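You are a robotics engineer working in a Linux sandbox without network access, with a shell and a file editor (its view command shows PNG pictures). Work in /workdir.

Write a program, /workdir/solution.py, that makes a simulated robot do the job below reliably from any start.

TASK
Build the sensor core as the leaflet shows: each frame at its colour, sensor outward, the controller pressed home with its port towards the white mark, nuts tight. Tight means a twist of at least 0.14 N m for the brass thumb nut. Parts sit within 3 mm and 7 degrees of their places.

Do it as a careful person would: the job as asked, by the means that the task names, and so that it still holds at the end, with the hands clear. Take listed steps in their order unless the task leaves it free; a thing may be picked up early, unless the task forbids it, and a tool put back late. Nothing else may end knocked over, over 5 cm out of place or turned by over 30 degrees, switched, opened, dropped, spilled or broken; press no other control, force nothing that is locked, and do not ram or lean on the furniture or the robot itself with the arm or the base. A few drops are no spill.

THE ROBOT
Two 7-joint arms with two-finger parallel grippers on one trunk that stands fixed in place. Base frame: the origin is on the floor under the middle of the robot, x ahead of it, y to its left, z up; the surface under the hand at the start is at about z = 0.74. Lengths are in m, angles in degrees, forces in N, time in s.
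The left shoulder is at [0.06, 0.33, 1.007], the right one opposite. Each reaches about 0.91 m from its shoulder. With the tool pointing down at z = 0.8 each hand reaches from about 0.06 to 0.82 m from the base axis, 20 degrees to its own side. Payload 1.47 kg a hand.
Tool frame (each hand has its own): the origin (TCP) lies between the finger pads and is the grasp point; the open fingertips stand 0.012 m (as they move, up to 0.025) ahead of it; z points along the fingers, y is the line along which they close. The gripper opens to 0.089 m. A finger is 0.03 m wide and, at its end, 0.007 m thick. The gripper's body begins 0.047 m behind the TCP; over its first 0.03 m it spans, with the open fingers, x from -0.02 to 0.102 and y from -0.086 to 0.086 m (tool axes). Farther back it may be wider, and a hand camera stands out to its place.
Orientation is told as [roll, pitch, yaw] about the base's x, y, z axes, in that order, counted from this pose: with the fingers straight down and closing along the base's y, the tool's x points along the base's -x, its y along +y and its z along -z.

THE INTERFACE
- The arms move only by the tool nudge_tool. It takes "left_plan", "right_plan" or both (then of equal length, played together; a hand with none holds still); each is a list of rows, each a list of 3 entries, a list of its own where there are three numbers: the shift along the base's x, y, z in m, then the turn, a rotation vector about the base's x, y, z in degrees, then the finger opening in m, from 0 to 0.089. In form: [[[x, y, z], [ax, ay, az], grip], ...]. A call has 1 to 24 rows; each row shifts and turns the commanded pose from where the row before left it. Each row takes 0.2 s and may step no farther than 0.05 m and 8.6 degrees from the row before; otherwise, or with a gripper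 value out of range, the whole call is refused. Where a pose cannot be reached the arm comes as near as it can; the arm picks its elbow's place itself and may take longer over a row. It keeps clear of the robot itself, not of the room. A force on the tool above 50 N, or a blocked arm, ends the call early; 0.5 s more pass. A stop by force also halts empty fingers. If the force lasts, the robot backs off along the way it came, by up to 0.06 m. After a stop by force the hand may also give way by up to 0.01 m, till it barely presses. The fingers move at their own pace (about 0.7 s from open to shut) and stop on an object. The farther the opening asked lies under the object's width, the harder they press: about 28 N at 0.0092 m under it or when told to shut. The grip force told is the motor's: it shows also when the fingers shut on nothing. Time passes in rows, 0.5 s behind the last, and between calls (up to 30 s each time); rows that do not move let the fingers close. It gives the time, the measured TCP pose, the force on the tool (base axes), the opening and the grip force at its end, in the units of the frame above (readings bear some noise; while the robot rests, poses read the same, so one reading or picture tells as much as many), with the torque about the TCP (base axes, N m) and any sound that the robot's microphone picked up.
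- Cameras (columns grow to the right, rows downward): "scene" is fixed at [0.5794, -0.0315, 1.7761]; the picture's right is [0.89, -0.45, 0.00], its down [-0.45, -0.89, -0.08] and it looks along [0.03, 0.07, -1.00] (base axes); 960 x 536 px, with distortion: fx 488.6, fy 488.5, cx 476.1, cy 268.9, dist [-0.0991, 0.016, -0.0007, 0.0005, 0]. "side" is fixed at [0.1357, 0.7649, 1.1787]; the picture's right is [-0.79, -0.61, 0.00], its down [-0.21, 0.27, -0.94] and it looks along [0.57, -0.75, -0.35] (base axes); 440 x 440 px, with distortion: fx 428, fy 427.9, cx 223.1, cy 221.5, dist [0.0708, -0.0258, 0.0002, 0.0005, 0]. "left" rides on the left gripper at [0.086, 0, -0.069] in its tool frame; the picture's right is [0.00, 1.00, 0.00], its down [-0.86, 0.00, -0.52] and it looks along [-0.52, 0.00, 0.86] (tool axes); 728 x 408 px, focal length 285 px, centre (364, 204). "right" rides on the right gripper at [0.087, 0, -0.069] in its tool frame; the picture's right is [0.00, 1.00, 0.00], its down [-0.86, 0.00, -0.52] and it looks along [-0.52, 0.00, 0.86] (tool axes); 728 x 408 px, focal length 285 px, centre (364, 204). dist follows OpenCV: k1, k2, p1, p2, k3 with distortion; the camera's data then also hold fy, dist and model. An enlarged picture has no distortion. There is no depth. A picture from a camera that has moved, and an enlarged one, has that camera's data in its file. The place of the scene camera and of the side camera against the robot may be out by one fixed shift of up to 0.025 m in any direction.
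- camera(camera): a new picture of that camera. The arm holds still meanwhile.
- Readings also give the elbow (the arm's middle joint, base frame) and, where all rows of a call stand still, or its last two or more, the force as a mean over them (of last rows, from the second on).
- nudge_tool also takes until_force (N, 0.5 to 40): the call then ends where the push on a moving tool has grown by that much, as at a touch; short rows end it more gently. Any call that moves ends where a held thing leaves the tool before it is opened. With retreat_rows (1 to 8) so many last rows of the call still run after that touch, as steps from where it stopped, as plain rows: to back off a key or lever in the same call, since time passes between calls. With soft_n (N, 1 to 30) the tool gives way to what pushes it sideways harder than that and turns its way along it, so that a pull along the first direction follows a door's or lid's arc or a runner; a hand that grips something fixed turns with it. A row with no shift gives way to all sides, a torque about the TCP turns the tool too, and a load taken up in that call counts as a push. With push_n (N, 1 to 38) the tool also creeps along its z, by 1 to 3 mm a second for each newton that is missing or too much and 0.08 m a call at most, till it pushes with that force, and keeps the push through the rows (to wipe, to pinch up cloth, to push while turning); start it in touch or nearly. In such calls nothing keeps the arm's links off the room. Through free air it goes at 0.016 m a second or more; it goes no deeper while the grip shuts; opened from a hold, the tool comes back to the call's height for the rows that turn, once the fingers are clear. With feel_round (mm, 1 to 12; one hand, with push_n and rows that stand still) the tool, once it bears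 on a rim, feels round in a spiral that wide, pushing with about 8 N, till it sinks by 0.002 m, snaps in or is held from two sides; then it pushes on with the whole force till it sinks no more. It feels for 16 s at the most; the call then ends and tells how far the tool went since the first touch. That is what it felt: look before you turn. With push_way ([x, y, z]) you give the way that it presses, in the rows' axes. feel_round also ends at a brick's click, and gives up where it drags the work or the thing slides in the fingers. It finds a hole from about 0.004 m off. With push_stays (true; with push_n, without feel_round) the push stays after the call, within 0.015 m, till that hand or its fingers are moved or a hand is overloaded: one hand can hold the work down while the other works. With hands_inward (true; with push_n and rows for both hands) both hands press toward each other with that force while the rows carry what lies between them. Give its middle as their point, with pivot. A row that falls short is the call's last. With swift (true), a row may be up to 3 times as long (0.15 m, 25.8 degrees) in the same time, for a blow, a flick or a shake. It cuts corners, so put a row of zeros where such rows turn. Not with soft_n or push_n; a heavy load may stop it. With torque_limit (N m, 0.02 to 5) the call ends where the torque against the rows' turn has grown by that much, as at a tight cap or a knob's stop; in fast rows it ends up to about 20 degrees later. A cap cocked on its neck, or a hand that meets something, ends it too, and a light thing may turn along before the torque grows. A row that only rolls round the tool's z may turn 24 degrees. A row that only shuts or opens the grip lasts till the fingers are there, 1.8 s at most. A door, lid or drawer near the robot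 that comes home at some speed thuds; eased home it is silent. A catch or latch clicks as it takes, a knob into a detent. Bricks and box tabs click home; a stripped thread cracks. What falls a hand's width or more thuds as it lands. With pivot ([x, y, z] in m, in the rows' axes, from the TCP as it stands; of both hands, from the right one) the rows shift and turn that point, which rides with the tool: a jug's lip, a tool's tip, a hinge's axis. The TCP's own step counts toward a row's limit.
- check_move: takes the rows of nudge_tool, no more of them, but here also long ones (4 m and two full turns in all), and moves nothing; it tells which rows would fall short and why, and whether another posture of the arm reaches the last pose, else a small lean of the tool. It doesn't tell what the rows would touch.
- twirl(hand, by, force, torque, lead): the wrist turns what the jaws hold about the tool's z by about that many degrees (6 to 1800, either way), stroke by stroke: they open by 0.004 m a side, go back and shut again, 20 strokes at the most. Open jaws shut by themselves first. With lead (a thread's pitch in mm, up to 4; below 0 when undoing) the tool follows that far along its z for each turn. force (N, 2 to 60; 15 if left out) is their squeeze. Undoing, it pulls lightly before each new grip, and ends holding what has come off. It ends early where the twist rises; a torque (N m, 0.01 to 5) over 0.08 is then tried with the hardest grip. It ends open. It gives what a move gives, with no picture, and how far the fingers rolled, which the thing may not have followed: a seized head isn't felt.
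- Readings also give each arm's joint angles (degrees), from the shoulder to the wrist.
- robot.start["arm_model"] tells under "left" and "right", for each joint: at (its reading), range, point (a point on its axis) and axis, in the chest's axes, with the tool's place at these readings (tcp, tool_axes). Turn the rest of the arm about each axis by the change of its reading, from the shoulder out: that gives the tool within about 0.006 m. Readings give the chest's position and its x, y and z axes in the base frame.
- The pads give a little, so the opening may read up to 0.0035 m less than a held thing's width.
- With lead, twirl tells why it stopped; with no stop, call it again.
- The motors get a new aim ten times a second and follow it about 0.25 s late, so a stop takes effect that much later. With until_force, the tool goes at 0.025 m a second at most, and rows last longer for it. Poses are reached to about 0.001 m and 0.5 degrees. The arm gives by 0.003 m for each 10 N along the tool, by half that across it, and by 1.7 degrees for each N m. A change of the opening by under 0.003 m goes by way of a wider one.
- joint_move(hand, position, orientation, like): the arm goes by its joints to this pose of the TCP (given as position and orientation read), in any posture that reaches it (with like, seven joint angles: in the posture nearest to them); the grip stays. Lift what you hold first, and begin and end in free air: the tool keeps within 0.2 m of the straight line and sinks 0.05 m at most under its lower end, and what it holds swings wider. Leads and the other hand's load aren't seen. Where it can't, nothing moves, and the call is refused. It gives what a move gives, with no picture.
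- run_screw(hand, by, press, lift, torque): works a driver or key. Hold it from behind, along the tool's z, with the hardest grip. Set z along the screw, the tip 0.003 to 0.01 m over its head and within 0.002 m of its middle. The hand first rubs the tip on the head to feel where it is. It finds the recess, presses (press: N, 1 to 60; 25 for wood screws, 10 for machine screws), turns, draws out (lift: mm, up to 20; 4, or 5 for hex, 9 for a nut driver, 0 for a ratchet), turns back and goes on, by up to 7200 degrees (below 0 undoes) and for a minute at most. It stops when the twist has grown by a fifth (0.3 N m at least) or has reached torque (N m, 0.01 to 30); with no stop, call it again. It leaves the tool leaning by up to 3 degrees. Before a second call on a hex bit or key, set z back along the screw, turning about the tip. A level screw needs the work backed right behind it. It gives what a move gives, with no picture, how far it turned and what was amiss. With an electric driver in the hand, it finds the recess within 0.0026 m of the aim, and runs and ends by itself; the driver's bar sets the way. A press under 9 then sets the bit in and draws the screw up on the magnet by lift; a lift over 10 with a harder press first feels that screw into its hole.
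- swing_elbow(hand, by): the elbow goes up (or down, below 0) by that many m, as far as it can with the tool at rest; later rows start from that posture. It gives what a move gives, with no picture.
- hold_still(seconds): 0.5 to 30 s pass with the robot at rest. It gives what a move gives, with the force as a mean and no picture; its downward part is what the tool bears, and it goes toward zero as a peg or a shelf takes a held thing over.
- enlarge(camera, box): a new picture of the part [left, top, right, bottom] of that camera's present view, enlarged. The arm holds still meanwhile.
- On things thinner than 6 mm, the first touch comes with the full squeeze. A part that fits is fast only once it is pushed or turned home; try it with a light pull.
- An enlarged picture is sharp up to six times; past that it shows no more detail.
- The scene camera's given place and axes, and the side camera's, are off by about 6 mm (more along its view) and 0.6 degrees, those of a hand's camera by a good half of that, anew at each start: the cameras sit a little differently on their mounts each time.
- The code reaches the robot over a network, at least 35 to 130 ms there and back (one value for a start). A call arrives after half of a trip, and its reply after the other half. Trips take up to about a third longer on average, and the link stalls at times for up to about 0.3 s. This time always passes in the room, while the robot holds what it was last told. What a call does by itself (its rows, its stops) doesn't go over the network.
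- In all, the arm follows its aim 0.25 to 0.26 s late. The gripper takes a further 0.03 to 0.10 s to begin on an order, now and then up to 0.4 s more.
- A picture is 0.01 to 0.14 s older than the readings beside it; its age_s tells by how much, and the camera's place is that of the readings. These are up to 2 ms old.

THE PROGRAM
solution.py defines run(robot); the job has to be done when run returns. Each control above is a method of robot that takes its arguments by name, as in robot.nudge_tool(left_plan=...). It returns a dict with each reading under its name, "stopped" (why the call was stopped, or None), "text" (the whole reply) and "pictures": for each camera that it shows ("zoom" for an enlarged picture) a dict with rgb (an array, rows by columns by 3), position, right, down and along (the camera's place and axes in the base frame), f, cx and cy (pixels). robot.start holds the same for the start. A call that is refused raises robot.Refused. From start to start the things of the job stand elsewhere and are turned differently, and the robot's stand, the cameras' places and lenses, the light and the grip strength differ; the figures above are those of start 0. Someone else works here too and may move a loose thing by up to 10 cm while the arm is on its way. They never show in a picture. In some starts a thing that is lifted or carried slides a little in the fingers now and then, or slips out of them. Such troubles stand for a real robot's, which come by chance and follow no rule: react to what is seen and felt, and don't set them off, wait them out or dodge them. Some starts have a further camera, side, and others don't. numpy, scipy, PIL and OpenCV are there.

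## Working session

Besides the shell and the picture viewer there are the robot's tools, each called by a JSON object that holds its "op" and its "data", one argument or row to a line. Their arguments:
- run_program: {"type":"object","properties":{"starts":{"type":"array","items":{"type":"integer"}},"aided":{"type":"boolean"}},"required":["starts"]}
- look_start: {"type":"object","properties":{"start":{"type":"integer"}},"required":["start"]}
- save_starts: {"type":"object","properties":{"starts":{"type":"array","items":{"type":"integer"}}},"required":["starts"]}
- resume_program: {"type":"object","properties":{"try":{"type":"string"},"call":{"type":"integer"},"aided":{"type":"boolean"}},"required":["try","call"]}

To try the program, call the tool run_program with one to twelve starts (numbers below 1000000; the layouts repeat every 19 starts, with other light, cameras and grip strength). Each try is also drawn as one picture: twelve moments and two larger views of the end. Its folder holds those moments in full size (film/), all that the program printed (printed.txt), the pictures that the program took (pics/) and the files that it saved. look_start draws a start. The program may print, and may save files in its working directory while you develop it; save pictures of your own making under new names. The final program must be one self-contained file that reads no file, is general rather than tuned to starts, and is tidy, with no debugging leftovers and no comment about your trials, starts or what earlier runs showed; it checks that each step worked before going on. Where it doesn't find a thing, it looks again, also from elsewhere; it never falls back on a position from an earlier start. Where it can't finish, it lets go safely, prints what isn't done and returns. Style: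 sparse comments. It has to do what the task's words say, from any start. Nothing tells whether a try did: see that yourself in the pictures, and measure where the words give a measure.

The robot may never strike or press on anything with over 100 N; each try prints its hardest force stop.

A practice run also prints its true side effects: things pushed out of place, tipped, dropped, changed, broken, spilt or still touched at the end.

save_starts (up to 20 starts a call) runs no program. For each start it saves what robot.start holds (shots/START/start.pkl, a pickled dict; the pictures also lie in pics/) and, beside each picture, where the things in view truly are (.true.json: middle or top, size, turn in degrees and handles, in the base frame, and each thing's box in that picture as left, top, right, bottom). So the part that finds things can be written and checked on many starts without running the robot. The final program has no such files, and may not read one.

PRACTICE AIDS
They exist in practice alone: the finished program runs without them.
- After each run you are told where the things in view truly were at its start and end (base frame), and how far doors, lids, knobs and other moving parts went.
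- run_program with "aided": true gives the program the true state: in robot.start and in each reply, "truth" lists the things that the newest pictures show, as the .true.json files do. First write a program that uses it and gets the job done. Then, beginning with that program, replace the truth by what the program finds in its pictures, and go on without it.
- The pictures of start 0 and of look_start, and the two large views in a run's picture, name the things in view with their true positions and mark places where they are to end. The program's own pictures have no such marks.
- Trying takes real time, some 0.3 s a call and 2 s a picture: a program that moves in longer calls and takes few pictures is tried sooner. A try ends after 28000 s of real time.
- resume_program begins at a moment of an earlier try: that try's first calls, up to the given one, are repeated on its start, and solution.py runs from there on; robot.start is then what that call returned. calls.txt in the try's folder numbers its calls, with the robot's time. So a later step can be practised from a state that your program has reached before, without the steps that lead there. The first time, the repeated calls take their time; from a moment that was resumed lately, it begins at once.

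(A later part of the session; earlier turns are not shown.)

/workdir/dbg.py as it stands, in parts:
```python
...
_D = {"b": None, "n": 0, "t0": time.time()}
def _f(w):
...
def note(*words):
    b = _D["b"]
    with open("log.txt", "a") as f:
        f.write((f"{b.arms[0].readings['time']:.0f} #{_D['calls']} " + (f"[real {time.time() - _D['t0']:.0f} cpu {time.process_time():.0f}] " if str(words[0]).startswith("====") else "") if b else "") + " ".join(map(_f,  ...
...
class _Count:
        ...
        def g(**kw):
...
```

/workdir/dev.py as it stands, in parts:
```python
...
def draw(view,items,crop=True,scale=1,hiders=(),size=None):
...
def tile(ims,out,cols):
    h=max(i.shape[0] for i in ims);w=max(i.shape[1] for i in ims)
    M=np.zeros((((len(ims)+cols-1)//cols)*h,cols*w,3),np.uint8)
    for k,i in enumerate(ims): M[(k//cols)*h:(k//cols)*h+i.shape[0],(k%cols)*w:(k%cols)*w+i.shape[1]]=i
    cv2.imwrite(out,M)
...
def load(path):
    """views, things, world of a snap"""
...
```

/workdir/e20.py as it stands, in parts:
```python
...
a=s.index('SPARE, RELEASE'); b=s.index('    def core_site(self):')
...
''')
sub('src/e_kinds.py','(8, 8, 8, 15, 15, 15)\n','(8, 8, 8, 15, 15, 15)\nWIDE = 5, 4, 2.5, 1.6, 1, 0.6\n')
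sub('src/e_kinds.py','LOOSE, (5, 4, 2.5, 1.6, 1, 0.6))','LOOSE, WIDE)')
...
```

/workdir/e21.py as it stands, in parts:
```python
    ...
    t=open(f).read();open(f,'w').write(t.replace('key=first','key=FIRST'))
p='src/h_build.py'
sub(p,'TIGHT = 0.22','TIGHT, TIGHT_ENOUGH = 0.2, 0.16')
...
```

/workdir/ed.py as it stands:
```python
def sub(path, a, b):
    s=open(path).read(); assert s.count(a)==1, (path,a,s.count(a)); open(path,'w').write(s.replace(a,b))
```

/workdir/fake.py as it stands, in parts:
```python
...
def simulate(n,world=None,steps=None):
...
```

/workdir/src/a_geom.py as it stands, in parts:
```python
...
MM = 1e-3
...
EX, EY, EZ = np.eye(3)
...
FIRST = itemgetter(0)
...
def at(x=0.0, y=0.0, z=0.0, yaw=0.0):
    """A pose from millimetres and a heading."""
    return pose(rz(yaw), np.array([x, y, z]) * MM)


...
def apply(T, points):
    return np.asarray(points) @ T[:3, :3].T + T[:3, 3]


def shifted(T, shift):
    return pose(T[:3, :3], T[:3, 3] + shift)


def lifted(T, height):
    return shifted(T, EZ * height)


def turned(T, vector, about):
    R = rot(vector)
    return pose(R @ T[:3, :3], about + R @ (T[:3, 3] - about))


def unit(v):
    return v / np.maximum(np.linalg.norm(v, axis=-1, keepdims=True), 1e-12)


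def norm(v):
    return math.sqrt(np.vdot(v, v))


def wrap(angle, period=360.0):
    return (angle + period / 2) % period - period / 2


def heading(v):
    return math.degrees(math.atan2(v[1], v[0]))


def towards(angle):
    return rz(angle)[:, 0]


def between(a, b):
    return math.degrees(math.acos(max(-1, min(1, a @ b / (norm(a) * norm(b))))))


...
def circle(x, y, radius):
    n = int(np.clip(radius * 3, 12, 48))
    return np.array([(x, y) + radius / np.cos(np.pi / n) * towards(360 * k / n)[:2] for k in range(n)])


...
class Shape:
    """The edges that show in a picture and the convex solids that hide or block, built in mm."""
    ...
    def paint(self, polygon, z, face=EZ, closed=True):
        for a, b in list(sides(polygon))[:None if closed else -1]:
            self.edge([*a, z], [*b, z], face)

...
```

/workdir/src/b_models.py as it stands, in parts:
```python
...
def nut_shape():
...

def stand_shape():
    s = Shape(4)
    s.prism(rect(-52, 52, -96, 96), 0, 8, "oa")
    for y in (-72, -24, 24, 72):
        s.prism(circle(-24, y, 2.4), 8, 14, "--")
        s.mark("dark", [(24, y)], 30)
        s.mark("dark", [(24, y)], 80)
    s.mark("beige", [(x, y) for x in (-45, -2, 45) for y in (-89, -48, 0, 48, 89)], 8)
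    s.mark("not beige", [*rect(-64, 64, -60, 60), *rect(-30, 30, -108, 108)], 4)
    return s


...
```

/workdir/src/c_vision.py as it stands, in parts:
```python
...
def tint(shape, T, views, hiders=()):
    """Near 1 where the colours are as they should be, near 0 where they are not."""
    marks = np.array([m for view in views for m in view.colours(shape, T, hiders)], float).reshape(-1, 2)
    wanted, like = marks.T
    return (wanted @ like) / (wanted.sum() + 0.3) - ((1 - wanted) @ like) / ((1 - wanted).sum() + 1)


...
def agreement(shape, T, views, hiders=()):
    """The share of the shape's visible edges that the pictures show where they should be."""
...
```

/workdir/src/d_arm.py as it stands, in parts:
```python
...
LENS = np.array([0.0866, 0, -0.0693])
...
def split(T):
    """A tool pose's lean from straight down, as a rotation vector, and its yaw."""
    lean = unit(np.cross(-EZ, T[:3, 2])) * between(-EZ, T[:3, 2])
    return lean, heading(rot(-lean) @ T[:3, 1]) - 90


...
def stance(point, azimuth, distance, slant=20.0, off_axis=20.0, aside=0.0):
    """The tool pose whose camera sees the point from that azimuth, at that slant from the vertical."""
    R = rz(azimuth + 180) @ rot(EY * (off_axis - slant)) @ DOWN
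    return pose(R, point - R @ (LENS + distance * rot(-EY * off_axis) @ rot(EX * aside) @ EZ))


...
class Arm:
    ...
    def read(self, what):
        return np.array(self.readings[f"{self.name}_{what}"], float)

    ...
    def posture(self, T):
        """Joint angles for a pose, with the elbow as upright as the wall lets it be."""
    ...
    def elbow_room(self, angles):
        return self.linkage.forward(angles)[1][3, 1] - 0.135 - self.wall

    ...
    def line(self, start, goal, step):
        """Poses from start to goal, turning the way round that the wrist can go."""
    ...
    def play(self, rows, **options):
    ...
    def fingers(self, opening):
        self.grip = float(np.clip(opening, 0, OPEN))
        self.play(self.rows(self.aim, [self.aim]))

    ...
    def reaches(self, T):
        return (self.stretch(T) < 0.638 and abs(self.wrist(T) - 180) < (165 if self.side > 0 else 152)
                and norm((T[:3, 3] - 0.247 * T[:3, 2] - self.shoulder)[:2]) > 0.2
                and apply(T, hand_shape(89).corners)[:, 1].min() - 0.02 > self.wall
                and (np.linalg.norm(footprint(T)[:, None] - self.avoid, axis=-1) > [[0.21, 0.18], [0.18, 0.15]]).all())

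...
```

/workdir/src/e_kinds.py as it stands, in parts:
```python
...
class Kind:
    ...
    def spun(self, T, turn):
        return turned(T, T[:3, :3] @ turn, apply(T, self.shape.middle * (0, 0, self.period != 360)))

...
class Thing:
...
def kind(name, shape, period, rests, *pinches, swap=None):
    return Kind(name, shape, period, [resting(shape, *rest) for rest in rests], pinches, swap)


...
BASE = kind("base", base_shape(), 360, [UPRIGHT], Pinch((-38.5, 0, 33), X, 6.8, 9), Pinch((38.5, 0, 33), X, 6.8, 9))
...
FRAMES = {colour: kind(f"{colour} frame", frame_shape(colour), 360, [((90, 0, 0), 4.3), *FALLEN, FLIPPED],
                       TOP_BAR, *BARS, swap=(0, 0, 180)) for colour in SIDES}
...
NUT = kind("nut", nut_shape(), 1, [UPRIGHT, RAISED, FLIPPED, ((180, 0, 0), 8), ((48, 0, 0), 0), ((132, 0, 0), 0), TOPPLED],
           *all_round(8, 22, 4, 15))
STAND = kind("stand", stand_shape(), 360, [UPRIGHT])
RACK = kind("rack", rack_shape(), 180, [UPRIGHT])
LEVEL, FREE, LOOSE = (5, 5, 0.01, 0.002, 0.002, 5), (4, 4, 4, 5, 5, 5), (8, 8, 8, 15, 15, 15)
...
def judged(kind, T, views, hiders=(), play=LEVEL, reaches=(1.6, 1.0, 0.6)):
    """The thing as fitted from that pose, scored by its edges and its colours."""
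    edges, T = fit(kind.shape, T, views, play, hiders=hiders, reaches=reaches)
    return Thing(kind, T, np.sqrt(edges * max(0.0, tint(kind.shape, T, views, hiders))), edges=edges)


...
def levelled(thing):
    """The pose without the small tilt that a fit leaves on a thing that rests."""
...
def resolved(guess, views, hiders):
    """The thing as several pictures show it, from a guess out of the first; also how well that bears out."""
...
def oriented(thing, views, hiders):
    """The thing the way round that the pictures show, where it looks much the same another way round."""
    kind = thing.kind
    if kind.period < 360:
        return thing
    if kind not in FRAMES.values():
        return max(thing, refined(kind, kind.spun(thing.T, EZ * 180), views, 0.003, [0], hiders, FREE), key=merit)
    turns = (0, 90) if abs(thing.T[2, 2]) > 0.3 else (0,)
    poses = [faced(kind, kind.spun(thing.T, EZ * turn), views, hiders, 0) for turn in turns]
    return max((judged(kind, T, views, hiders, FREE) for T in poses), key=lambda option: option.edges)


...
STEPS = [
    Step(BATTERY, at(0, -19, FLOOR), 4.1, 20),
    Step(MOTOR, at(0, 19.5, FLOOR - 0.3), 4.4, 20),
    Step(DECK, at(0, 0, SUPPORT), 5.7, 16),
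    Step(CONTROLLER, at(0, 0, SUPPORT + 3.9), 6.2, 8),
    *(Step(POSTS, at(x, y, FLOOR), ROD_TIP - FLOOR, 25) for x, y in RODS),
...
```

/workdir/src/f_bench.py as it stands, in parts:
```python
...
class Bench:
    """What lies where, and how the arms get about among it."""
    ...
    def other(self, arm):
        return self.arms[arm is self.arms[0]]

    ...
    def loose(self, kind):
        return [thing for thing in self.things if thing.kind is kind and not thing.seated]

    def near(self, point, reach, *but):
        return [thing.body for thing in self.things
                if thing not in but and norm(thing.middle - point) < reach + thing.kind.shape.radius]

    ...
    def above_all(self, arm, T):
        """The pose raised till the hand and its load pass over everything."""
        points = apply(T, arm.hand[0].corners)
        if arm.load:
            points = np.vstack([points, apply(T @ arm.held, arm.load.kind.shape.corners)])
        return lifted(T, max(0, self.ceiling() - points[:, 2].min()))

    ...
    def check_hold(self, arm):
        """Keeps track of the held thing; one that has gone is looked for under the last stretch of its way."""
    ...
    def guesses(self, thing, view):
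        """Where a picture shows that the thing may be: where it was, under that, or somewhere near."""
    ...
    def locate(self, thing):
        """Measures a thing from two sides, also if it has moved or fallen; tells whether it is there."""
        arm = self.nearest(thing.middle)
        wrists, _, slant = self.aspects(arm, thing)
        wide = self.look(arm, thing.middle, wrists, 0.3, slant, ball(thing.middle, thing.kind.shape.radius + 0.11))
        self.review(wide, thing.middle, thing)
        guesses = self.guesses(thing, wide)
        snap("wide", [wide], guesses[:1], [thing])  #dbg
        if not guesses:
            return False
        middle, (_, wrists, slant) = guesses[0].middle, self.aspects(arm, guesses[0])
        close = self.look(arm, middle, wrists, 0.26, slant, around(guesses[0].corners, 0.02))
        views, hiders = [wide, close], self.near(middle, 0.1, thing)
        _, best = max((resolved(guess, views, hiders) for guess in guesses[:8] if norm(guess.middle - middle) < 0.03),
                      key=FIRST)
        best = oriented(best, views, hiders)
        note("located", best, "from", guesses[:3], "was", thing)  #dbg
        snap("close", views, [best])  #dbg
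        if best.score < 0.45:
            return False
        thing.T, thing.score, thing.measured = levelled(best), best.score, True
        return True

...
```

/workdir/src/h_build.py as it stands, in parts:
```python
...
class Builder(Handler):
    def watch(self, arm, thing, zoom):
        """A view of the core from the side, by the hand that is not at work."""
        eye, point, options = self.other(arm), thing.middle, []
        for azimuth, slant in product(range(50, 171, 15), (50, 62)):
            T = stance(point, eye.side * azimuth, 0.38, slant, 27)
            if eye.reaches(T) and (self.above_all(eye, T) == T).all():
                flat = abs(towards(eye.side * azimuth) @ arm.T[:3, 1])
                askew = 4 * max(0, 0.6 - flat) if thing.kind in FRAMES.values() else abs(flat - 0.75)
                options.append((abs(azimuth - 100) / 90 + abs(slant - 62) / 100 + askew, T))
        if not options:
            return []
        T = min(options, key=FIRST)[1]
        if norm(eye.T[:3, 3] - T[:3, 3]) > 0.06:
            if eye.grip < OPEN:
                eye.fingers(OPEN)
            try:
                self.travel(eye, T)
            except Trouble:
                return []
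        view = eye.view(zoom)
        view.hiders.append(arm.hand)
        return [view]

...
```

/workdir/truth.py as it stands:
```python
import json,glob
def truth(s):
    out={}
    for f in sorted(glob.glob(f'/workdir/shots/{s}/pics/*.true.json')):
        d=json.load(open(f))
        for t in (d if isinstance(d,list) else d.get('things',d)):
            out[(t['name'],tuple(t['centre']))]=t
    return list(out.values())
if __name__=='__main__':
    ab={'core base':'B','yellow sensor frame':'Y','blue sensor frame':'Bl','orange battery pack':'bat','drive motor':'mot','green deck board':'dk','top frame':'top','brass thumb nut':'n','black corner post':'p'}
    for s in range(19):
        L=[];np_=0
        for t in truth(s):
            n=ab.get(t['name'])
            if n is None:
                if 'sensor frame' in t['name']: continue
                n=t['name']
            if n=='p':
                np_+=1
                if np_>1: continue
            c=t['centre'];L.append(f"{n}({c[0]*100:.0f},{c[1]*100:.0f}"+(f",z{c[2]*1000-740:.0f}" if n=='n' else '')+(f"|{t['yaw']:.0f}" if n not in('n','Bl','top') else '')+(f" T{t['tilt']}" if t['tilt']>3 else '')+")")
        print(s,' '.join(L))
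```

```bash
cd /workdir && cat > t23.py <<'EOF'
import sys,traceback
from fake import *
import fake
ow=Builder.watch
def watch(self,arm,thing,zoom):
    if thing.kind in FRAMES.values() and arm.load:
        eye=self.other(arm);out=[]
        for az,sl in product(range(50,171,15),(50,62)):
            T=stance(thing.middle,eye.side*az,0.38,sl,27)
            if eye.reaches(T) and (self.above_all(eye,T)==T).all():
                q=eye.posture(T)
                ours,theirs=(apply(P,[-0.1*EZ,-.2*EZ,LENS]) for P in (T,arm.T))
                out.append(f"{az}/{sl}:f{abs(towards(eye.side*az)@arm.T[:3,1]):.2f},r{eye.elbow_room(q)*1e3 if q is not None else -999:.0f},q{q[0] if q is not None else 0:.0f},d{np.linalg.norm(ours[:,None]-theirs,axis=-1).min():.2f}")
        print(thing.kind.name,eye.name,np.round(thing.middle,2),' '.join(out))
    return ow(self,arm,thing,zoom)
Builder.watch=watch
simulate(int(sys.argv[1]),steps=STEPS[4:12])
EOF
(python3 t23.py 3 > v/a.txt) & (python3 t23.py 1 > v/b.txt); wait; cat v/a.txt v/b.txt | cut -c1-520
```

```text
blue frame right [0.41 0.17 0.88] 50/50:f0.87,r105,q28,d0.23 50/62:f0.87,r87,q20,d0.28 65/50:f0.97,r65,q28,d0.23 65/62:f0.97,r51,q18,d0.28 80/50:f1.00,r33,q29,d0.23 80/62:f1.00,r25,q15,d0.28 95/50:f0.96,r28,q10,d0.23 95/62:f0.96,r29,q3,d0.28 155/50:f0.24,r21,q19,d0.23 155/62:f0.24,r-24,q30,d0.24 170/50:f0.02,r47,q80,d0.23 170/62:f0.02,r31,q91,d0.24
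green frame right [0.47 0.13 0.88] 65/50:f0.24,r69,q22,d0.23 65/62:f0.24,r50,q13,d0.28 80/50:f0.02,r42,q22,d0.23 80/62:f0.02,r29,q12,d0.28 95/50:f0.28,r26,q13,d0.23 95/62:f0.28,r26,q3,d0.28 110/50:f0.52,r32,q4,d0.23 110/62:f0.52,r28,q3,d0.28 155/50:f0.97,r25,q14,d0.23 155/62:f0.97,r-8,q20,d0.28 170/50:f1.00,r26,q64,d0.23 170/62:f1.00,r16,q27,d0.28
red frame right [0.38 0.11 0.88] 50/50:f0.48,r67,q25,d0.23 50/62:f0.48,r58,q17,d0.25 65/50:f0.24,r35,q24,d0.23 65/62:f0.24,r30,q13,d0.24 80/50:f0.02,r29,q5,d0.23 80/62:f0.02,r26,q0,d0.24 95/50:f0.28,r32,q2,d0.23 95/62:f0.28,r30,q-0,d0.24 155/50:f0.97,r-17,q23,d0.23 155/62:f0.97,r-117,q93,d0.28 170/50:f1.00,r7,q28,d0.23 170/62:f1.00,r-24,q97,d0.28
yellow frame right [0.43 0.08 0.88] 50/50:f0.87,r69,q19,d0.23 50/62:f0.87,r55,q12,d0.28 65/50:f0.97,r42,q17,d0.23 65/62:f0.97,r30,q8,d0.28 80/50:f1.00,r27,q5,d0.23 80/62:f1.00,r25,q-6,d0.28 95/50:f0.96,r31,q0,d0.23 95/62:f0.96,r34,q-5,d0.28 110/50:f0.86,r36,q-1,d0.23 110/62:f0.86,r34,q-2,d0.28 155/50:f0.24,r11,q12,d0.23 155/62:f0.24,r-53,q25,d0.28 170/50:f0.02,r10,q19,d0.23 170/62:f0.02,r-34,q32,d0.28
3 t=531 calls=189 swings=86 room=-143 j7=162 sag=0 near=0.13 cpu=13 pos:l pos:r pos:r pos:r blu:l gre:l red:l yel:l
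blue frame right [ 0.5  -0.03  0.88] 65/50:f0.86,r40,q4,d0.23 65/62:f0.86,r26,q1,d0.28 80/50:f0.69,r33,q2,d0.23 80/62:f0.69,r26,q5,d0.26 95/50:f0.48,r30,q2,d0.23 95/62:f0.48,r33,q-10,d0.25 110/50:f0.24,r32,q1,d0.23 110/62:f0.24,r48,q-9,d0.24 125/50:f0.02,r35,q1,d0.23 125/62:f0.02,r36,q-1,d0.24 170/50:f0.72,r32,q9,d0.23 170/62:f0.72,r-2,q15,d0.27
green frame right [ 0.57 -0.02  0.88] 80/50:f0.72,r38,q3,d0.23 80/62:f0.72,r28,q3,d0.26 95/50:f0.87,r34,q4,d0.23 95/62:f0.87,r25,q-7,d0.28 110/50:f0.97,r30,q6,d0.23 110/62:f0.97,r36,q-5,d0.28 125/50:f1.00,r31,q5,d0.23 125/62:f1.00,r30,q2,d0.28 170/50:f0.69,r32,q13,d0.23 170/62:f0.69,r38,q7,d0.28
red frame right [ 0.51 -0.1   0.88] 65/50:f0.52,r29,q2,d0.23 65/62:f0.52,r28,q6,d0.25 80/50:f0.72,r26,q3,d0.23 80/62:f0.72,r29,q14,d0.27 95/50:f0.87,r30,q-7,d0.23 110/50:f0.97,r37,q-5,d0.23 110/62:f0.97,r57,q-19,d0.28 125/50:f1.00,r31,q0,d0.23 125/62:f1.00,r80,q-16,d0.28
yellow frame right [ 0.58 -0.09  0.88] 80/50:f0.69,r27,q1,d0.23 80/62:f0.69,r31,q9,d0.26 95/50:f0.48,r25,q-4,d0.23 95/62:f0.48,r26,q18,d0.25 110/50:f0.24,r31,q-3,d0.23 110/62:f0.24,r36,q-14,d0.24 125/50:f0.02,r29,q2,d0.23 125/62:f0.02,r52,q-10,d0.24
1 t=564 calls=196 swings=81 room=11 j7=147 sag=0 near=0.12 cpu=14 bas:r*(0,0) pos:r pos:r pos:r pos:r blu:l gre:l red:l yel:l
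```

```bash
cd /workdir && python3 - <<'EOF'
from ed import sub
p='src/h_build.py'
sub(p,'''            if eye.reaches(T) and (self.above_all(eye, T) == T).all():
''','''            if eye.reaches(T) and (self.above_all(eye, T) == T).all() and (angles := eye.posture(T)) is not None:
''')
sub(p,'''                options.append((abs(azimuth - 100) / 90 + abs(slant - 62) / 100 + askew, T))''','''                cramped = 50 * max(0, 0.02 - eye.elbow_room(angles)) + max(0, abs(angles[0]) - 30) / 30
                options.append((abs(azimuth - 100) / 90 + abs(slant - 62) / 100 + askew + cramped, T))''')
EOF
./mk; (python3 fake.py 3 5 6 7 8 9 10 > v/a.txt 2>&1) & (python3 fake.py 11 12 13 14 15 16 17 18 > v/b.txt 2>&1); wait; cat v/a.txt v/b.txt | cut -c1-250
```

```text
3 t=1756 calls=359 swings=141 room=3 j7=153 sag=0 near=0.13 cpu=32 bat:l mot:l dec:r5 con:l pos:l pos:r pos:r pos:r blu:l gre:l red:l yel:l top:l nut:l nut:l nut:r nut:r
5 t=1771 calls=365 swings=135 room=3 j7=160 sag=0 near=0.16 cpu=32 bas:l*(0,0) bat:l28 mot:l dec:r con:l pos:l pos:r pos:r pos:r blu:l gre:l red:l yel:l top:l nut:l nut:l nut:r nut:r
6 t=1587 calls=361 swings=133 room=28 j7=148 sag=3 near=0.17 cpu=23 bas:r*(0,0) bat:l mot:l dec:r con:r51*(21,0) con:r pos:r pos:r pos:r pos:r blu:l gre:l red:l yel:l top:l nut:r nut:r nut:r
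7 t=1814 calls=379 swings=139 room=99 j7=161 sag=6 near=0.17 cpu=24 bas:l5*(5,0) bat:r mot:r5 dec:r35 con:r56*(28,0) con:r pos:r pos:r pos:r pos:r blu:l gre:l red:l yel:l top:l nut:r nut:r nut:r nut:r
8 t=1508 calls=336 swings=130 room=2 j7=155 sag=3 near=0.19 cpu=26 bat:r43 mot:l dec:r con:l pos:l pos:r pos:r pos:r blu:l gre:l red:l yel:l top:l nut:r nut:r nut:r
9 t=1599 calls=362 swings=132 room=3 j7=163 sag=0 near=0.19 cpu=45 bas:l*(0,0) bat:l28 mot:l dec:r con:l25 pos:r pos:r pos:r pos:r blu:l gre:l red:l yel:l top:l nut:r5*(5,0) nut:r nut:r nut:r
10 t=1753 calls=368 swings=135 room=2 j7=161 sag=0 near=0.22 cpu=32 bas:l*(0,0) bat:r mot:l dec:r con:l pos:r pos:r pos:r pos:r blu:l gre:l red:l yel:l top:l nut:r nut:l nut:r nut:r
11 t=1713 calls=349 swings=132 room=10 j7=156 sag=0 near=0.15 cpu=28 bat:r mot:l dec:r con:r pos:r pos:r pos:r pos:r blu:l gre:l red:l yel:l top:l nut:r nut:r nut:r nut:r
12 t=1860 calls=404 swings=148 room=2 j7=155 sag=6 near=0.19 cpu=38 bas:l*(0,0) bat:l mot:r dec:r15 con:l25*(15,0) con:l pos:r pos:r pos:r pos:r blu:l gre:l red:l yel:l top:l nut:r nut:r nut:r nut:r38*(48,0) nut:r
13 t=1719 calls=349 swings=134 room=3 j7=162 sag=0 near=0.17 cpu=23 bat:r mot:r dec:r con:r5 pos:r pos:r pos:r pos:r blu:l gre:l red:l yel:l top:l nut:r nut:r nut:r nut:r
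14 t=1619 calls=369 swings=138 room=3 j7=151 sag=0 near=0.16 cpu=27 bas:l*(0,0) bat:l mot:l dec:r30 con:l25*(15,0) con:r pos:l pos:r pos:r pos:r blu:l gre:l red:l yel:l top:l nut:l nut:r nut:l
15 t=1553 calls=352 swings=135 room=3 j7=154 sag=0 near=0.19 cpu=28 bas:l*(0,0) bat:l mot:l dec:r con:l pos:r pos:r pos:r pos:r blu:l gre:l red:l yel:l top:l nut:l nut:l nut:l
16 t=1722 calls=350 swings=133 room=25 j7=149 sag=0 near=0.13 cpu=27 bat:r mot:r dec:r con:r pos:r pos:r pos:r pos:r blu:l gre:l red:r yel:l top:l nut:r nut:r nut:r nut:r
17 t=1747 calls=369 swings=138 room=2 j7=163 sag=0 near=0.18 cpu=36 bas:l*(0,0) bat:r23 mot:l dec:r con:l pos:r pos:r pos:r pos:r blu:l gre:l red:l yel:l top:l nut:l nut:l nut:r nut:r
18 t=1724 calls=354 swings=133 room=3 j7=162 sag=0 near=0.16 cpu=29 bat:r20 mot:l dec:r con:l pos:r pos:r pos:r pos:r blu:l gre:l red:l yel:l top:l nut:r nut:l nut:r nut:r
```

```bash
cd /workdir && cat > t24.py <<'EOF'
from dev import *
from dev import _f
import sys,multiprocessing as mp
class A: load=None
def job(f):
    views,things,world=load(f)
    old=things[0];b=Bench.__new__(Bench);b.things=world;b.phantoms=[];b.arms=[A(),A()]
    b.core=next(t for t in world if t.kind is BASE)
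    c=[t for t in world if t.kind is old.kind and not t.seated]
    thing=min(c,key=lambda t:norm(t.middle-old.middle))
    t0=time.process_time()
    gs=b.guesses(thing,views[0])
    if not gs: return f"{f[9:-10]} NONE old {_f(old)}"
    middle=gs[0].middle;hiders=b.near(middle,.1,thing)
    _,best=max((resolved(g,views,hiders) for g in gs[:8] if norm(g.middle-middle)<.03),key=FIRST)
    best=oriented(best,views,hiders);T=levelled(best)
    d=norm(best.middle-old.middle)*1e3;tilt=between(T[:3,2],old.T[:3,2]);turn=abs(wrap(heading(T[:3,0])-heading(old.T[:3,0]),old.kind.period))
    flag='**' if d>1 or tilt>4 or turn>2 or best.score<.5 else ''
    return f"{flag} {f[9:-10]} {_f(best)} e{best.edges:.2f} old {_f(old.T)} d{d:.1f} tilt{tilt:.0f} turn{turn:.0f} cpu{time.process_time()-t0:.1f}"
fs=sorted(glob.glob(f'runs/{sys.argv[1]}_start*/k*_close.pkl'))
with mp.Pool(2) as p:
    for r in p.imap(job,fs): print(r,flush=True)
EOF
time OMP_NUM_THREADS=1 python3 t24.py 018 > v/a.txt 2>&1; wc -l v/a.txt; grep -E '^\*\*|NONE|Error' v/a.txt | cut -c1-190; sort -t'u' -k5 v/a.txt | grep -oE "cpu[0-9.]+" | tr -d cpu | sort -n | tail -5
```

```text
247 v/a.txt
** start0/k045 <post (601.9,57.9,739.2|71.2 t0.3) s0.83> e0.76 old (598.4,57.9,748.3|76.3 t0.6) d9.9 tilt1 turn5 cpu5.6
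start0/k102 NONE old <nut (447.6,92.7,747.6|97.9 t91.6) s0.00>
** start1/k049 <post (507.8,-220.4,739.7|159.3 t0.2) s0.83> e0.82 old (507.5,-219.8,741.5|68.8 t0.3) d2.1 tilt0 turn1 cpu4.2
** start1/k054 <blue frame (479.9,95.3,786.1|26.5 t91.2) s0.38> e0.74 old (479.7,95.1,786.1|-155.8 t89.5) d1.6 tilt178 turn178 cpu0.9
** start1/k060 <green frame (461.8,134.9,786.4|25.0 t90.1) s0.66> e0.69 old (504.5,156.9,786.1|-154.1 t90.2) d48.1 tilt179 turn179 cpu6.5
start1/k063 NONE old <green frame (542.7,-43.6,786.0|-16.2 t89.1) s0.00>
** start1/k077 <yellow frame (425.6,215.5,786.3|25.1 t91.1) s0.69> e0.62 old (425.1,216.5,785.5|-153.2 t88.8) d2.9 tilt178 turn178 cpu0.5
** start1/k108 <nut (557.0,-115.3,769.8|-137.5 t56.1) s0.36> e0.34 old (570.8,-125.9,743.8|-143.5 t47.9) d31.2 tilt11 turn0 cpu9.0
** start12/k098 <nut (578.0,70.8,809.0|-3.9 t168.3) s0.47> e0.42 old (589.1,73.9,749.5|-1.7 t0.8) d49.2 tilt168 turn0 cpu8.3
** start12/k101 <nut (562.0,176.9,806.9|34.1 t52.0) s0.48> e0.36 old (593.4,164.9,749.5|-171.9 t86.0) d67.1 tilt135 turn0 cpu9.2
** start12/k103 <nut (576.3,77.9,812.2|-55.9 t31.7) s0.71> e0.53 old (532.9,49.6,748.5|-172.3 t89.6) d83.3 tilt114 turn0 cpu10.3
** start12/k105 <nut (521.6,46.0,774.5|-178.4 t86.8) s0.64> e0.60 old (533.0,48.6,750.6|-172.8 t90.9) d26.7 tilt6 turn0 cpu2.2
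** start12/k107 <nut (533.1,46.8,750.4|-172.9 t89.2) s0.55> e0.51 old (532.8,49.1,750.3|-173.2 t87.5) d2.3 tilt3 turn0 cpu2.1
** start12/k109 <nut (532.4,49.1,751.3|-172.0 t86.3) s0.64> e0.55 old (532.9,49.2,750.2|-172.5 t87.4) d1.3 tilt3 turn0 cpu2.6
** start16/k012 <motor (485.7,-368.4,764.6|-157.8 t4.3) s0.22> e0.21 old (497.1,-389.5,739.3|-157.2 t1.7) d34.0 tilt5 turn1 cpu2.2
** start16/k056 <green frame (504.5,136.8,786.1|31.1 t91.3) s0.59> e0.81 old (504.5,136.8,786.1|-148.9 t88.7) d1.7 tilt180 turn180 cpu0.7
** start16/k061 <red frame (488.6,178.7,786.4|31.0 t91.6) s0.54> e0.56 old (490.3,180.6,784.7|31.2 t89.5) d3.0 tilt2 turn0 cpu6.9
start16/k066 NONE old <red frame (470.9,-123.0,783.7|133.9 t89.9) s0.00>
** start16/k069 <red frame (481.7,174.3,785.9|31.0 t91.3) s0.63> e0.82 old (480.0,173.2,785.9|30.7 t91.2) d2.1 tilt0 turn0 cpu0.6
** start16/k074 <yellow frame (465.4,216.6,786.7|31.0 t92.4) s0.44> e0.51 old (457.9,213.2,785.1|-149.1 t89.2) d8.7 tilt178 turn180 cpu0.6
** start2/k087 <nut (512.0,-175.5,752.9|2.0 t179.3) s0.84> e0.72 old (512.3,-175.0,737.7|0.5 t3.6) d3.0 tilt176 turn0 cpu3.2
** start2/k091 <nut (460.2,97.3,832.4|-64.8 t3.6) s0.78> e0.74 old (460.2,97.2,832.3|-66.7 t4.2) d0.1 tilt4 turn0 cpu3.0
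** start2/k103 <nut (375.9,137.9,737.5|-0.1 t3.6) s0.71> e0.75 old (375.8,137.7,737.6|-0.4 t4.6) d0.1 tilt5 turn0 cpu3.7
** start2/k108 <nut (420.4,-40.3,752.9|0.5 t179.7) s0.85> e0.74 old (420.4,-39.6,737.8|64.7 t4.2) d2.9 tilt176 turn0 cpu4.9
** start2/k113 <nut (419.2,-40.2,752.3|2.3 t179.1) s0.84> e0.72 old (419.5,-39.5,737.5|-130.1 t4.6) d2.7 tilt175 turn0 cpu4.5
** start2/k117 <nut (419.5,-39.7,753.2|0.3 t179.6) s0.84> e0.73 old (419.6,-38.9,738.2|38.2 t4.5) d2.8 tilt176 turn0 cpu4.2
** start4/k063 <yellow frame (586.9,353.5,786.1|-28.2 t91.5) s0.50> e0.72 old (587.1,353.7,784.6|-28.2 t88.9) d1.5 tilt3 turn0 cpu0.5
start4/k081 NONE old <nut (432.4,-126.8,740.6|0.0 t2.3) s0.00>
** start6/k058 <green frame (484.5,179.4,786.0|34.8 t91.0) s0.42> e0.80 old (484.5,179.4,786.0|-145.2 t88.9) d1.7 tilt179 turn180 cpu0.7
** start6/k064 <red frame (459.4,215.3,786.3|35.2 t91.6) s0.72> e0.76 old (460.6,216.7,786.6|34.6 t89.4) d1.9 tilt2 turn1 cpu0.6
** start8/k097 <yellow frame (453.9,381.0,786.3|-26.4 t90.2) s0.55> e0.74 old (454.6,382.4,784.5|153.8 t90.5) d3.8 tilt180 turn180 cpu0.5
** start8/k116 <nut (537.0,-136.1,748.6|-0.1 t4.6) s0.85> e0.77 old (511.2,-266.8,741.1|0.0 t1.9) d133.0 tilt5 turn0 cpu2.2
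** start9/k094 <nut (458.3,78.9,831.3|44.4 t4.2) s0.84> e0.73 old (480.1,93.7,748.9|-0.6 t2.1) d86.6 tilt3 turn0 cpu5.1
** start9/k097 <nut (482.2,95.2,792.4|-28.5 t47.5) s0.83> e0.75 old (500.8,104.3,740.4|-0.1 t2.5) d55.8 tilt47 turn0 cpu8.9
8.6
8.9
9.0
9.2
10.3
real	4m22.243s
user	7m29.363s
sys	0m4.631s
```

```bash
cd /workdir && cat > t25.py <<'EOF'
from dev import *
from dev import _f
import sys
class A: load=None
ims=[]
for name in sys.argv[1:]:
    f=glob.glob(f'runs/{name}_close.pkl')[0]
    views,things,world=load(f)
    old=things[0];b=Bench.__new__(Bench);b.things=world;b.phantoms=[];b.arms=[A(),A()]
    b.core=next(t for t in world if t.kind is BASE)
    thing=min([t for t in world if t.kind is old.kind and not t.seated],key=lambda t:norm(t.middle-old.middle))
    gs=b.guesses(thing,views[0]);print(name,'was',_f(thing),'old',_f(old))
    middle=gs[0].middle;hiders=b.near(middle,.1,thing)
    R=[]
    for g in gs[:8]:
        if norm(g.middle-middle)<.03:
            r=resolved(g,views,hiders);R.append(r);print('   ',_f(g),'->',_f(r[0]),_f(r[1]),_f(r[1].edges))
        else: print('   far',_f(g))
    best=oriented(max(R,key=FIRST)[1],views,hiders);print('  best',_f(best))
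    if old.kind in FRAMES.values():
        print('  facing',[round(unit(v.eye-best.T[:3,3])@best.T[:3,2],2) for v in views],[[round(tint(best.kind.shape,T,[v],hiders),2) for v in views] for T in (best.T,best.kind.spun(best.T,EY*180))])
        n=int(name.split('start')[1].split('/')[0])
        print('  truth',[(t['name'],np.round(t['centre'],4),t['yaw']) for t in json.load(open(glob.glob(f'shots/{n}/pics/*scene.true.json')[0]))['things'] if old.kind.name.split()[0] in t['name'] and 'sensor' in t['name']])
    ims+=[draw(v,[best.body],size=(330,260),hiders=hiders) for v in views]
tile(ims,'v/a.png',4)
EOF
python3 t25.py 018_start1/k054 018_start16/k056 018_start6/k058 018_start8/k097 018_start2/k103 018_start16/k012 2>&1 | cut -c1-200
```

```text
018_start1/k054 was <blue frame (478.0,97.0,785.4|-153.2 t89.7) s0.60> old <blue frame (479.7,95.1,786.1|-155.8 t89.5) s0.00>
    <blue frame (485.4,97.4,785.4|-156.4 t89.7) s0.64> -> 0.829 <blue frame (479.9,95.2,786.3|-153.9 t89.0) s0.66> 0.753
  best <blue frame (479.9,95.3,786.1|26.5 t91.2) s0.38>
  facing [np.float64(-0.03), np.float64(0.68)] [[np.float64(-0.35), np.float64(0.95)], [np.float64(0.5), np.float64(0.58)]]
  truth [('blue sensor frame', array([0.481, 0.093, 0.786]), 26.0)]
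018_start16/k056 was <green frame (509.9,131.5,786.8|-148.1 t89.5) s0.60> old <green frame (504.5,136.8,786.1|-148.9 t88.7) s0.00>
    <green frame (497.8,132.2,786.8|-149.8 t89.5) s0.63> -> 0.866 <green frame (504.5,136.8,786.1|-148.9 t88.7) s0.62> 0.803
  best <green frame (504.5,136.8,786.1|31.1 t91.3) s0.59>
  facing [np.float64(-0.01), np.float64(0.67)] [[np.float64(0.12), np.float64(0.95)], [np.float64(0.36), np.float64(0.58)]]
  truth [('green sensor frame', array([0.506, 0.135, 0.786]), 31.0)]
018_start6/k058 was <green frame (485.0,179.0,786.0|-145.3 t90.4) s0.60> old <green frame (484.5,179.4,786.0|-145.2 t88.9) s0.00>
    <green frame (486.7,179.8,786.0|-146.2 t90.4) s0.60> -> 0.794 <green frame (484.5,179.4,786.0|-145.2 t88.9) s0.58> 0.802
  best <green frame (484.5,179.4,786.0|34.8 t91.0) s0.42>
  facing [np.float64(-0.01), np.float64(0.68)] [[np.float64(-0.21), np.float64(0.95)], [np.float64(0.22), np.float64(0.58)]]
  truth [('green sensor frame', array([0.486, 0.177, 0.786]), 35.0)]
018_start8/k097 was <yellow frame (453.1,380.4,785.5|154.0 t89.2) s0.60> old <yellow frame (454.6,382.4,784.5|153.8 t90.5) s0.00>
    <yellow frame (454.0,381.3,785.5|-26.5 t89.2) s0.78> -> 0.788 <yellow frame (453.9,381.0,786.3|-26.4 t90.2) s0.55> 0.741
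  best <yellow frame (453.9,381.0,786.3|-26.4 t90.2) s0.55>
  facing [np.float64(0.69), np.float64(0.07)] [[np.float64(0.84), np.float64(-0.01)], [np.float64(0.61), np.float64(0.15)]]
  truth [('yellow sensor frame', array([0.452, 0.378, 0.786]), -26.0)]
018_start2/k103 was <nut (380.1,140.6,732.8|29.5 t0.1) s0.60> old <nut (375.8,137.7,737.6|-0.4 t4.6) s0.00>
    <nut (377.8,139.3,732.8|25.8 t0.1) s0.84> -> 0.592 <nut (376.4,138.9,734.9|25.1 t4.4) s0.58> 0.548
    <nut (375.1,137.9,740.0|-0.2) s0.82> -> 0.835 <nut (375.9,137.9,737.5|-0.1 t3.6) s0.71> 0.749
    <nut (376.3,138.5,752.2|-0.8 t180.0) s0.80> -> 0.827 <nut (376.3,138.8,752.5|-1.2 t177.6) s0.60> 0.727
    <nut (372.5,136.5,760.2|-1.2 t180.0) s0.74> -> 0.496 <nut (376.1,138.8,752.4|1.3 t177.4) s0.59> 0.703
    <nut (377.7,140.4,745.9|-47.0 t48.0) s0.73> -> 0.474 <nut (380.0,141.9,740.8|-44.5 t48.2) s0.62> 0.572
    <nut (372.6,136.5,748.0|-1.1) s0.72> -> 0.64 <nut (376.1,137.2,737.6|-1.1 t8.3) s0.71> 0.756
    <nut (381.9,141.3,750.9|-63.8 t90.0) s0.65> -> 0.395 <nut (384.9,143.6,742.1|-58.7 t82.4) s0.55> 0.485
    <nut (368.5,135.8,756.3|107.2 t132.0) s0.65> -> 0.403 <nut (370.0,137.6,751.4|108.8 t133.4) s0.58> 0.445
  best <nut (375.9,137.9,737.5|-0.1 t3.6) s0.71>
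018_start16/k012 was <motor (485.7,-265.1,740.0|127.5) s0.60> old <motor (497.1,-389.5,739.3|-157.2 t1.7) s0.00>
    <motor (494.8,-387.5,740.0|-159.0) s0.58> -> 0.0691 <motor (485.7,-368.4,764.6|-157.8 t4.3) s0.22> 0.208
  best <motor (485.7,-368.4,764.6|-157.8 t4.3) s0.22>
```

```bash
cd /workdir && grep -n -B3 -A6 "k012" runs/018_start16/log.txt | cut -c1-220; python3 - <<'EOF'
import cv2,numpy as np
a=cv2.imread('/workdir/v/a.png');b=cv2.imread('/workdir/runs/018_start16/k012_close.jpg')
a=a[2*a.shape[0]//3:]
b=cv2.resize(b,None,fx=a.shape[1]/b.shape[1],fy=a.shape[1]/b.shape[1],interpolation=cv2.INTER_AREA)
cv2.imwrite('/workdir/v/b.png',np.vstack([a,b]))
EOF
```

```text
51-153 #102 [real 218 cpu 22] ==== step motor
52-163 #106   snap k011_wide
53-168 #109 located <motor (497.1,-389.5,739.3|-157.2 t1.7) s0.19> from [<motor (494.6,-387.0,740.0|-156.8) s0.57>] was <motor (485.7,-265.1,740.0|127.5) s0.40>
54:168 #109   snap k012_close
55-198 #133 noticed <motor (678.0,-162.1,740.0|140.6) s0.74>
56-202 #136   snap k014_wide
57-207 #139 located <motor (678.1,-162.8,739.3|141.8 t0.7) s0.57> from [<motor (677.9,-162.3,740.0|141.6) s0.58>] was <motor (678.0,-162.1,740.0|140.6) s0.74>
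58-207 #139   snap k015_close
59-207 #139   off [192.4 -90.9 -8.1] 2.12e-05 -81
60-207 #139 grasp right 10 0 w34.8 (678.1,-162.6,770.8|51.8 t180.0)
```

View /workdir/v/b.png

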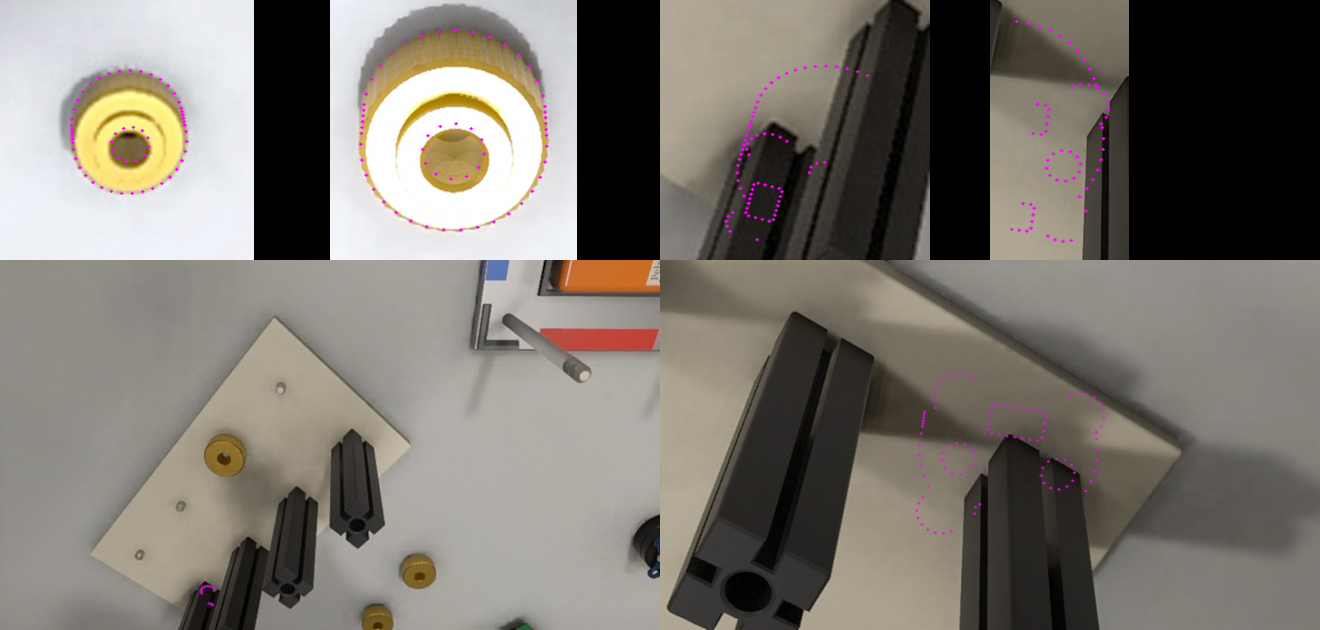

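```bash
cd /workdir && cat > t26.py <<'EOF'
from dev import *
from dev import _f
import sys,multiprocessing as mp
C=Shape(1.0);C.paint(circle(0,0,7),0,-EZ);C.solids=NUT.shape.solids
def job(f):
    views,things,world=load(f)
    if not things or things[0].kind is not NUT or abs(things[0].T[2,2])<.5: return
    t=things[0];hid=[w.body for w in world if 0.02<norm(w.middle-t.middle)<0.1+w.kind.shape.radius]
    T=t.T if t.T[2,2]<0 else turned(t.T,t.T[:3,0]*180,apply(t.T,EZ*.00775))
    a=agreement(C,T,views,hid);g=judged(NUT,T,views,hid,FREE);b=agreement(C,g.T,views,hid)
    return f"{f[9:-10]} {_f(t.T)} collar {a:.2f} {b:.2f} {_f(g)}"
fs=sorted(glob.glob('runs/018_start*/k*_close.pkl'))
with mp.Pool(2) as p:
    for r in p.map(job,fs):
        if r: print(r)
EOF
python3 t26.py | sort -k5 -t' ' | awk '{print}' | sed 's/<nut.*) s/s/' | sort -t'r' -k4 | cut -c1-110 | awk '{for(i=1;i<=NF;i++) if($i=="collar") print $(i+2),$(i+1),$0}' | sort -rn | head -16
```

```text
0.57 0.57 start2/k094 (457.2,92.3,832.6|-66.2 t3.1) collar 0.57 0.57 s0.71>
0.52 0.42 start2/k087 (512.3,-175.0,737.7|0.5 t3.6) collar 0.42 0.52 s0.84>
0.51 0.50 start2/k091 (460.2,97.2,832.3|-66.7 t4.2) collar 0.50 0.51 s0.72>
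0.51 0.46 start2/k122 (495.2,6.1,832.0|-64.6 t3.5) collar 0.46 0.51 s0.69>
0.50 0.37 start2/k113 (419.5,-39.5,737.5|-130.1 t4.6) collar 0.37 0.50 s0.84>
0.50 0.36 start2/k108 (420.4,-39.6,737.8|64.7 t4.2) collar 0.36 0.50 s0.85>
0.46 0.39 start2/k103 (375.8,137.7,737.6|-0.4 t4.6) collar 0.39 0.46 s0.59>
0.46 0.36 start2/k117 (419.6,-38.9,738.2|38.2 t4.5) collar 0.36 0.46 s0.84>
0.15 0.11 start12/k098 (589.1,73.9,749.5|-1.7 t0.8) collar 0.11 0.15 s0.31>
0.11 0.08 start9/k097 (500.8,104.3,740.4|-0.1 t2.5) collar 0.08 0.11 s0.35>
0.10 0.13 start1/k108 (570.8,-125.9,743.8|-143.5 t47.9) collar 0.13 0.10 s0.00>
0.08 0.05 start8/k121 (536.3,-136.3,748.5|0.1 t1.2) collar 0.05 0.08 s0.75>
0.07 0.06 start12/k082 (533.5,-240.7,746.8|-87.9 t51.0) collar 0.06 0.07 s0.65>
0.07 0.04 start0/k088 (799.4,-245.6,740.6|-0.4 t0.5) collar 0.04 0.07 s0.73>
0.06 0.04 start4/k091 (543.3,-184.5,745.5|-87.9 t47.1) collar 0.04 0.06 s0.64>
0.05 0.05 start6/k095 (574.7,-324.9,748.6|-0.6 t1.2) collar 0.05 0.05 s0.74>
```

```bash
cd /workdir && python3 - <<'EOF'
from ed import sub
sub('src/b_models.py','''def stand_shape():''','''def collar_shape():
    """The ring that shows only on a nut that lies upside down."""
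    s = Shape(1)
    s.paint(circle(0, 0, 7), 0, -EZ)
    s.solids = nut_shape().solids
    return s


def stand_shape():''')
sub('src/e_kinds.py','''STAND = kind(''','''COLLAR = collar_shape()
STAND = kind(''')
sub('src/e_kinds.py','''    kind = thing.kind
    if kind.period < 360:
        return thing
''','''    kind = thing.kind
    if kind is NUT and abs(thing.T[2, 2]) > 0.5:
        over = turned(thing.T, thing.T[:3, 0] * 180, apply(thing.T, EZ * 7.75 * MM))
        flipped, upright = sorted((thing, judged(kind, over, views, hiders, FREE)), key=lambda nut: nut.T[2, 2])
        return flipped if agreement(COLLAR, flipped.T, views, hiders) > 0.3 else upright
    if kind.period < 360:
        return thing
''')
sub('src/f_bench.py','if best.score < 0.45:\n            return False','if best.score < (0.3 if best.edges > 0.65 else 0.45):\n            return False')
EOF
./mk; python3 - <<'EOF'
import glob,re
for d in sorted(glob.glob('/workdir/runs/01[2-8]_start*')):
    try: L=[eval(l.replace('np.float64','')) for l in open(d+'/poses.txt')]
    except Exception as e: continue
    for i,(n,k,r,kw) in enumerate(L):
        if r['stopped'] and 'left the tool' in r['stopped']:
            h='left' if ('left_plan' in kw or kw.get('hand')=='left') else 'right'
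            j=i
            while j>0 and not (L[j-1][2][h+'_grip_force']<3): j-=1
            print(d[14:],n,k,h,'gripped at',L[j][2]['time'],L[j][2][h+'_position'],'gap',L[j][2][h+'_finger_gap'],'-> lost',r['time'],r[h+'_position'],[x[1][:5] for x in L[j:i+1]][:8])
EOF
```

```text
018_start0 420 joint_move right gripped at 640.0 [0.6607, -0.1982, 0.8323] gap 0.0181 -> lost 646.2 [0.5548, 0.129, 0.9527] ['nudge', 'nudge', 'nudge', 'joint']
018_start0 1162 nudge_tool right gripped at 1745.0 [0.4196, -0.1412, 0.7703] gap 0.0218 -> lost 1749.3 [0.4192, -0.1417, 0.912] ['nudge', 'nudge', 'nudge']
018_start1 506 joint_move right gripped at 682.6 [0.4404, -0.3094, 0.8332] gap 0.0179 -> lost 688.1 [0.5421, -0.1235, 0.9524] ['nudge', 'nudge', 'nudge', 'joint']
018_start12 881 joint_move left gripped at 1997.1 [0.5583, 0.1159, 0.8649] gap 0.0215 -> lost 2002.0 [0.5585, 0.1132, 0.9184] ['nudge', 'nudge', 'nudge', 'joint']
018_start8 1158 nudge_tool right gripped at 1790.6 [0.5091, -0.2651, 0.7692] gap 0.0214 -> lost 1794.9 [0.5093, -0.265, 0.9112] ['nudge', 'nudge', 'nudge']
018_start8 1159 joint_move right gripped at 1790.6 [0.5091, -0.2651, 0.7692] gap 0.0214 -> lost 1795.7 [0.5093, -0.265, 0.911] ['nudge', 'nudge', 'nudge', 'joint']
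018_start9 987 joint_move left gripped at 1696.8 [0.4785, 0.0811, 0.8644] gap 0.0218 -> lost 1701.0 [0.4804, 0.0815, 0.9166] ['nudge', 'nudge', 'nudge', 'joint']
```

```bash
cd /workdir && python3 - <<'EOF'
import pickle
POS={n:[round(float(v),4) for v in pickle.load(open(f'shots/{n}/start.pkl','rb'))['right_position']] for n in range(19)}
open('sbase.py','w').write(f'''
POS = {POS}
def scenario(b, steps, PLAN):
    n = min(POS, key=lambda n: norm(np.array(POS[n]) - b.robot.start["right_position"]))
    idx, drops = PLAN[n]
    note("scenario", n)
    _D["limit"] = PLAN.get("limit", 2700)
    lift0 = b.lift
    def lift(arm, height=0.025):
        lift0(arm, height)
        todo = drops.get(arm.load.kind.name.split()[0])
        spec = todo.pop(0) if todo else None
        if spec:
            up, far = spec
            top = b.above_all(arm, arm.aim)
            top = lifted(arm.aim, (top - arm.aim)[2, 3] * up)
            rows = arm.rows(arm.aim, arm.line(arm.aim, top, 0.02))
            if far:
                arm.play(rows); b.check_hold(arm)
                way = unit((b.core.middle - arm.load.middle) * (1, 1, 0))
                rows = arm.rows(arm.aim, arm.line(arm.aim, shifted(arm.aim, way * (far + 0.07)), 0.035))
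            for r in rows[-3 if far else -2:]: r[2] = arm.pinch.width * MM + 0.005
            arm.play(rows)
            b.robot.hold_still(seconds=1)
            arm.fingers(0)
            note("DROPPED", spec, arm.gap)
            b.check_hold(arm)
    b.lift = lift
    return n, [steps[i] for i in idx]
''')
open('s1.py','w').write(open('sbase.py').read()+'''
P4 = [4, 5, 6, 7]
def only(b, steps):
    n, left = scenario(b, steps, {
        0: (P4 + [8, 9], dict(blue=[(1, 0)], green=[(1, 0.1)])),
        1: (P4 + [8, 9], dict(blue=[(1, 0.12)], green=[(1, 0)])),
        2: (P4 + [12, 13, 14], {}),
        3: (P4, dict(post=[(1, 0.1), None, None, (1, 0.06)])),
        4: (P4 + [8, 9, 10, 11], dict(yellow=[(1, 0)])),
        5: ([0, 1, 2, 3], dict(battery=[(1, 0)], motor=[(1, 0)], deck=[(1, 0)], controller=[(1, 0)])),
        6: (P4 + [8, 9], dict(blue=[(0.5, 0)], green=[(1, 0.05)])),
        7: (P4 + [12, 13], dict(top=[(1, 0)], nut=[(1, 0.08)])),
        8: ([0, 1, 2, 3], dict(battery=[(1, 0.06)], motor=[(1, 0.06)], deck=[(1, 0.06)], controller=[(1, 0.06)])),
        10: (P4 + [8, 9], dict(blue=[(1, 0.15)], green=[(1, 0.15)])),
        11: (P4 + [12, 13], dict(post=[(1, 0), None, (1, 0)], top=[(1, 0.06)])),
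        13: (P4 + [8, 9, 10], dict(green=[(1, 0)], red=[(1, 0)])),
    })
    if n == 2:
        b.things.append(Thing(NUT, at(512, -175, 0, 0) @ at(z=740), 0.99)) if not any(norm(t.middle[:2] - (0.512, -0.175)) < 0.02 for t in b.loose(NUT)) else None
        for t in b.loose(NUT):
            if norm(t.middle[:2] - (0.512, -0.175)) < 0.02: t.score = 0.99
    if n == 11:
        t0 = b.tighten
        def tighten(arm, step, runs):
            b.tighten = t0
            t0(arm, step, [(900, 15)])
        b.tighten = tighten
    return left
''')
EOF
./mk s1.py
```

```text
(no output)
```

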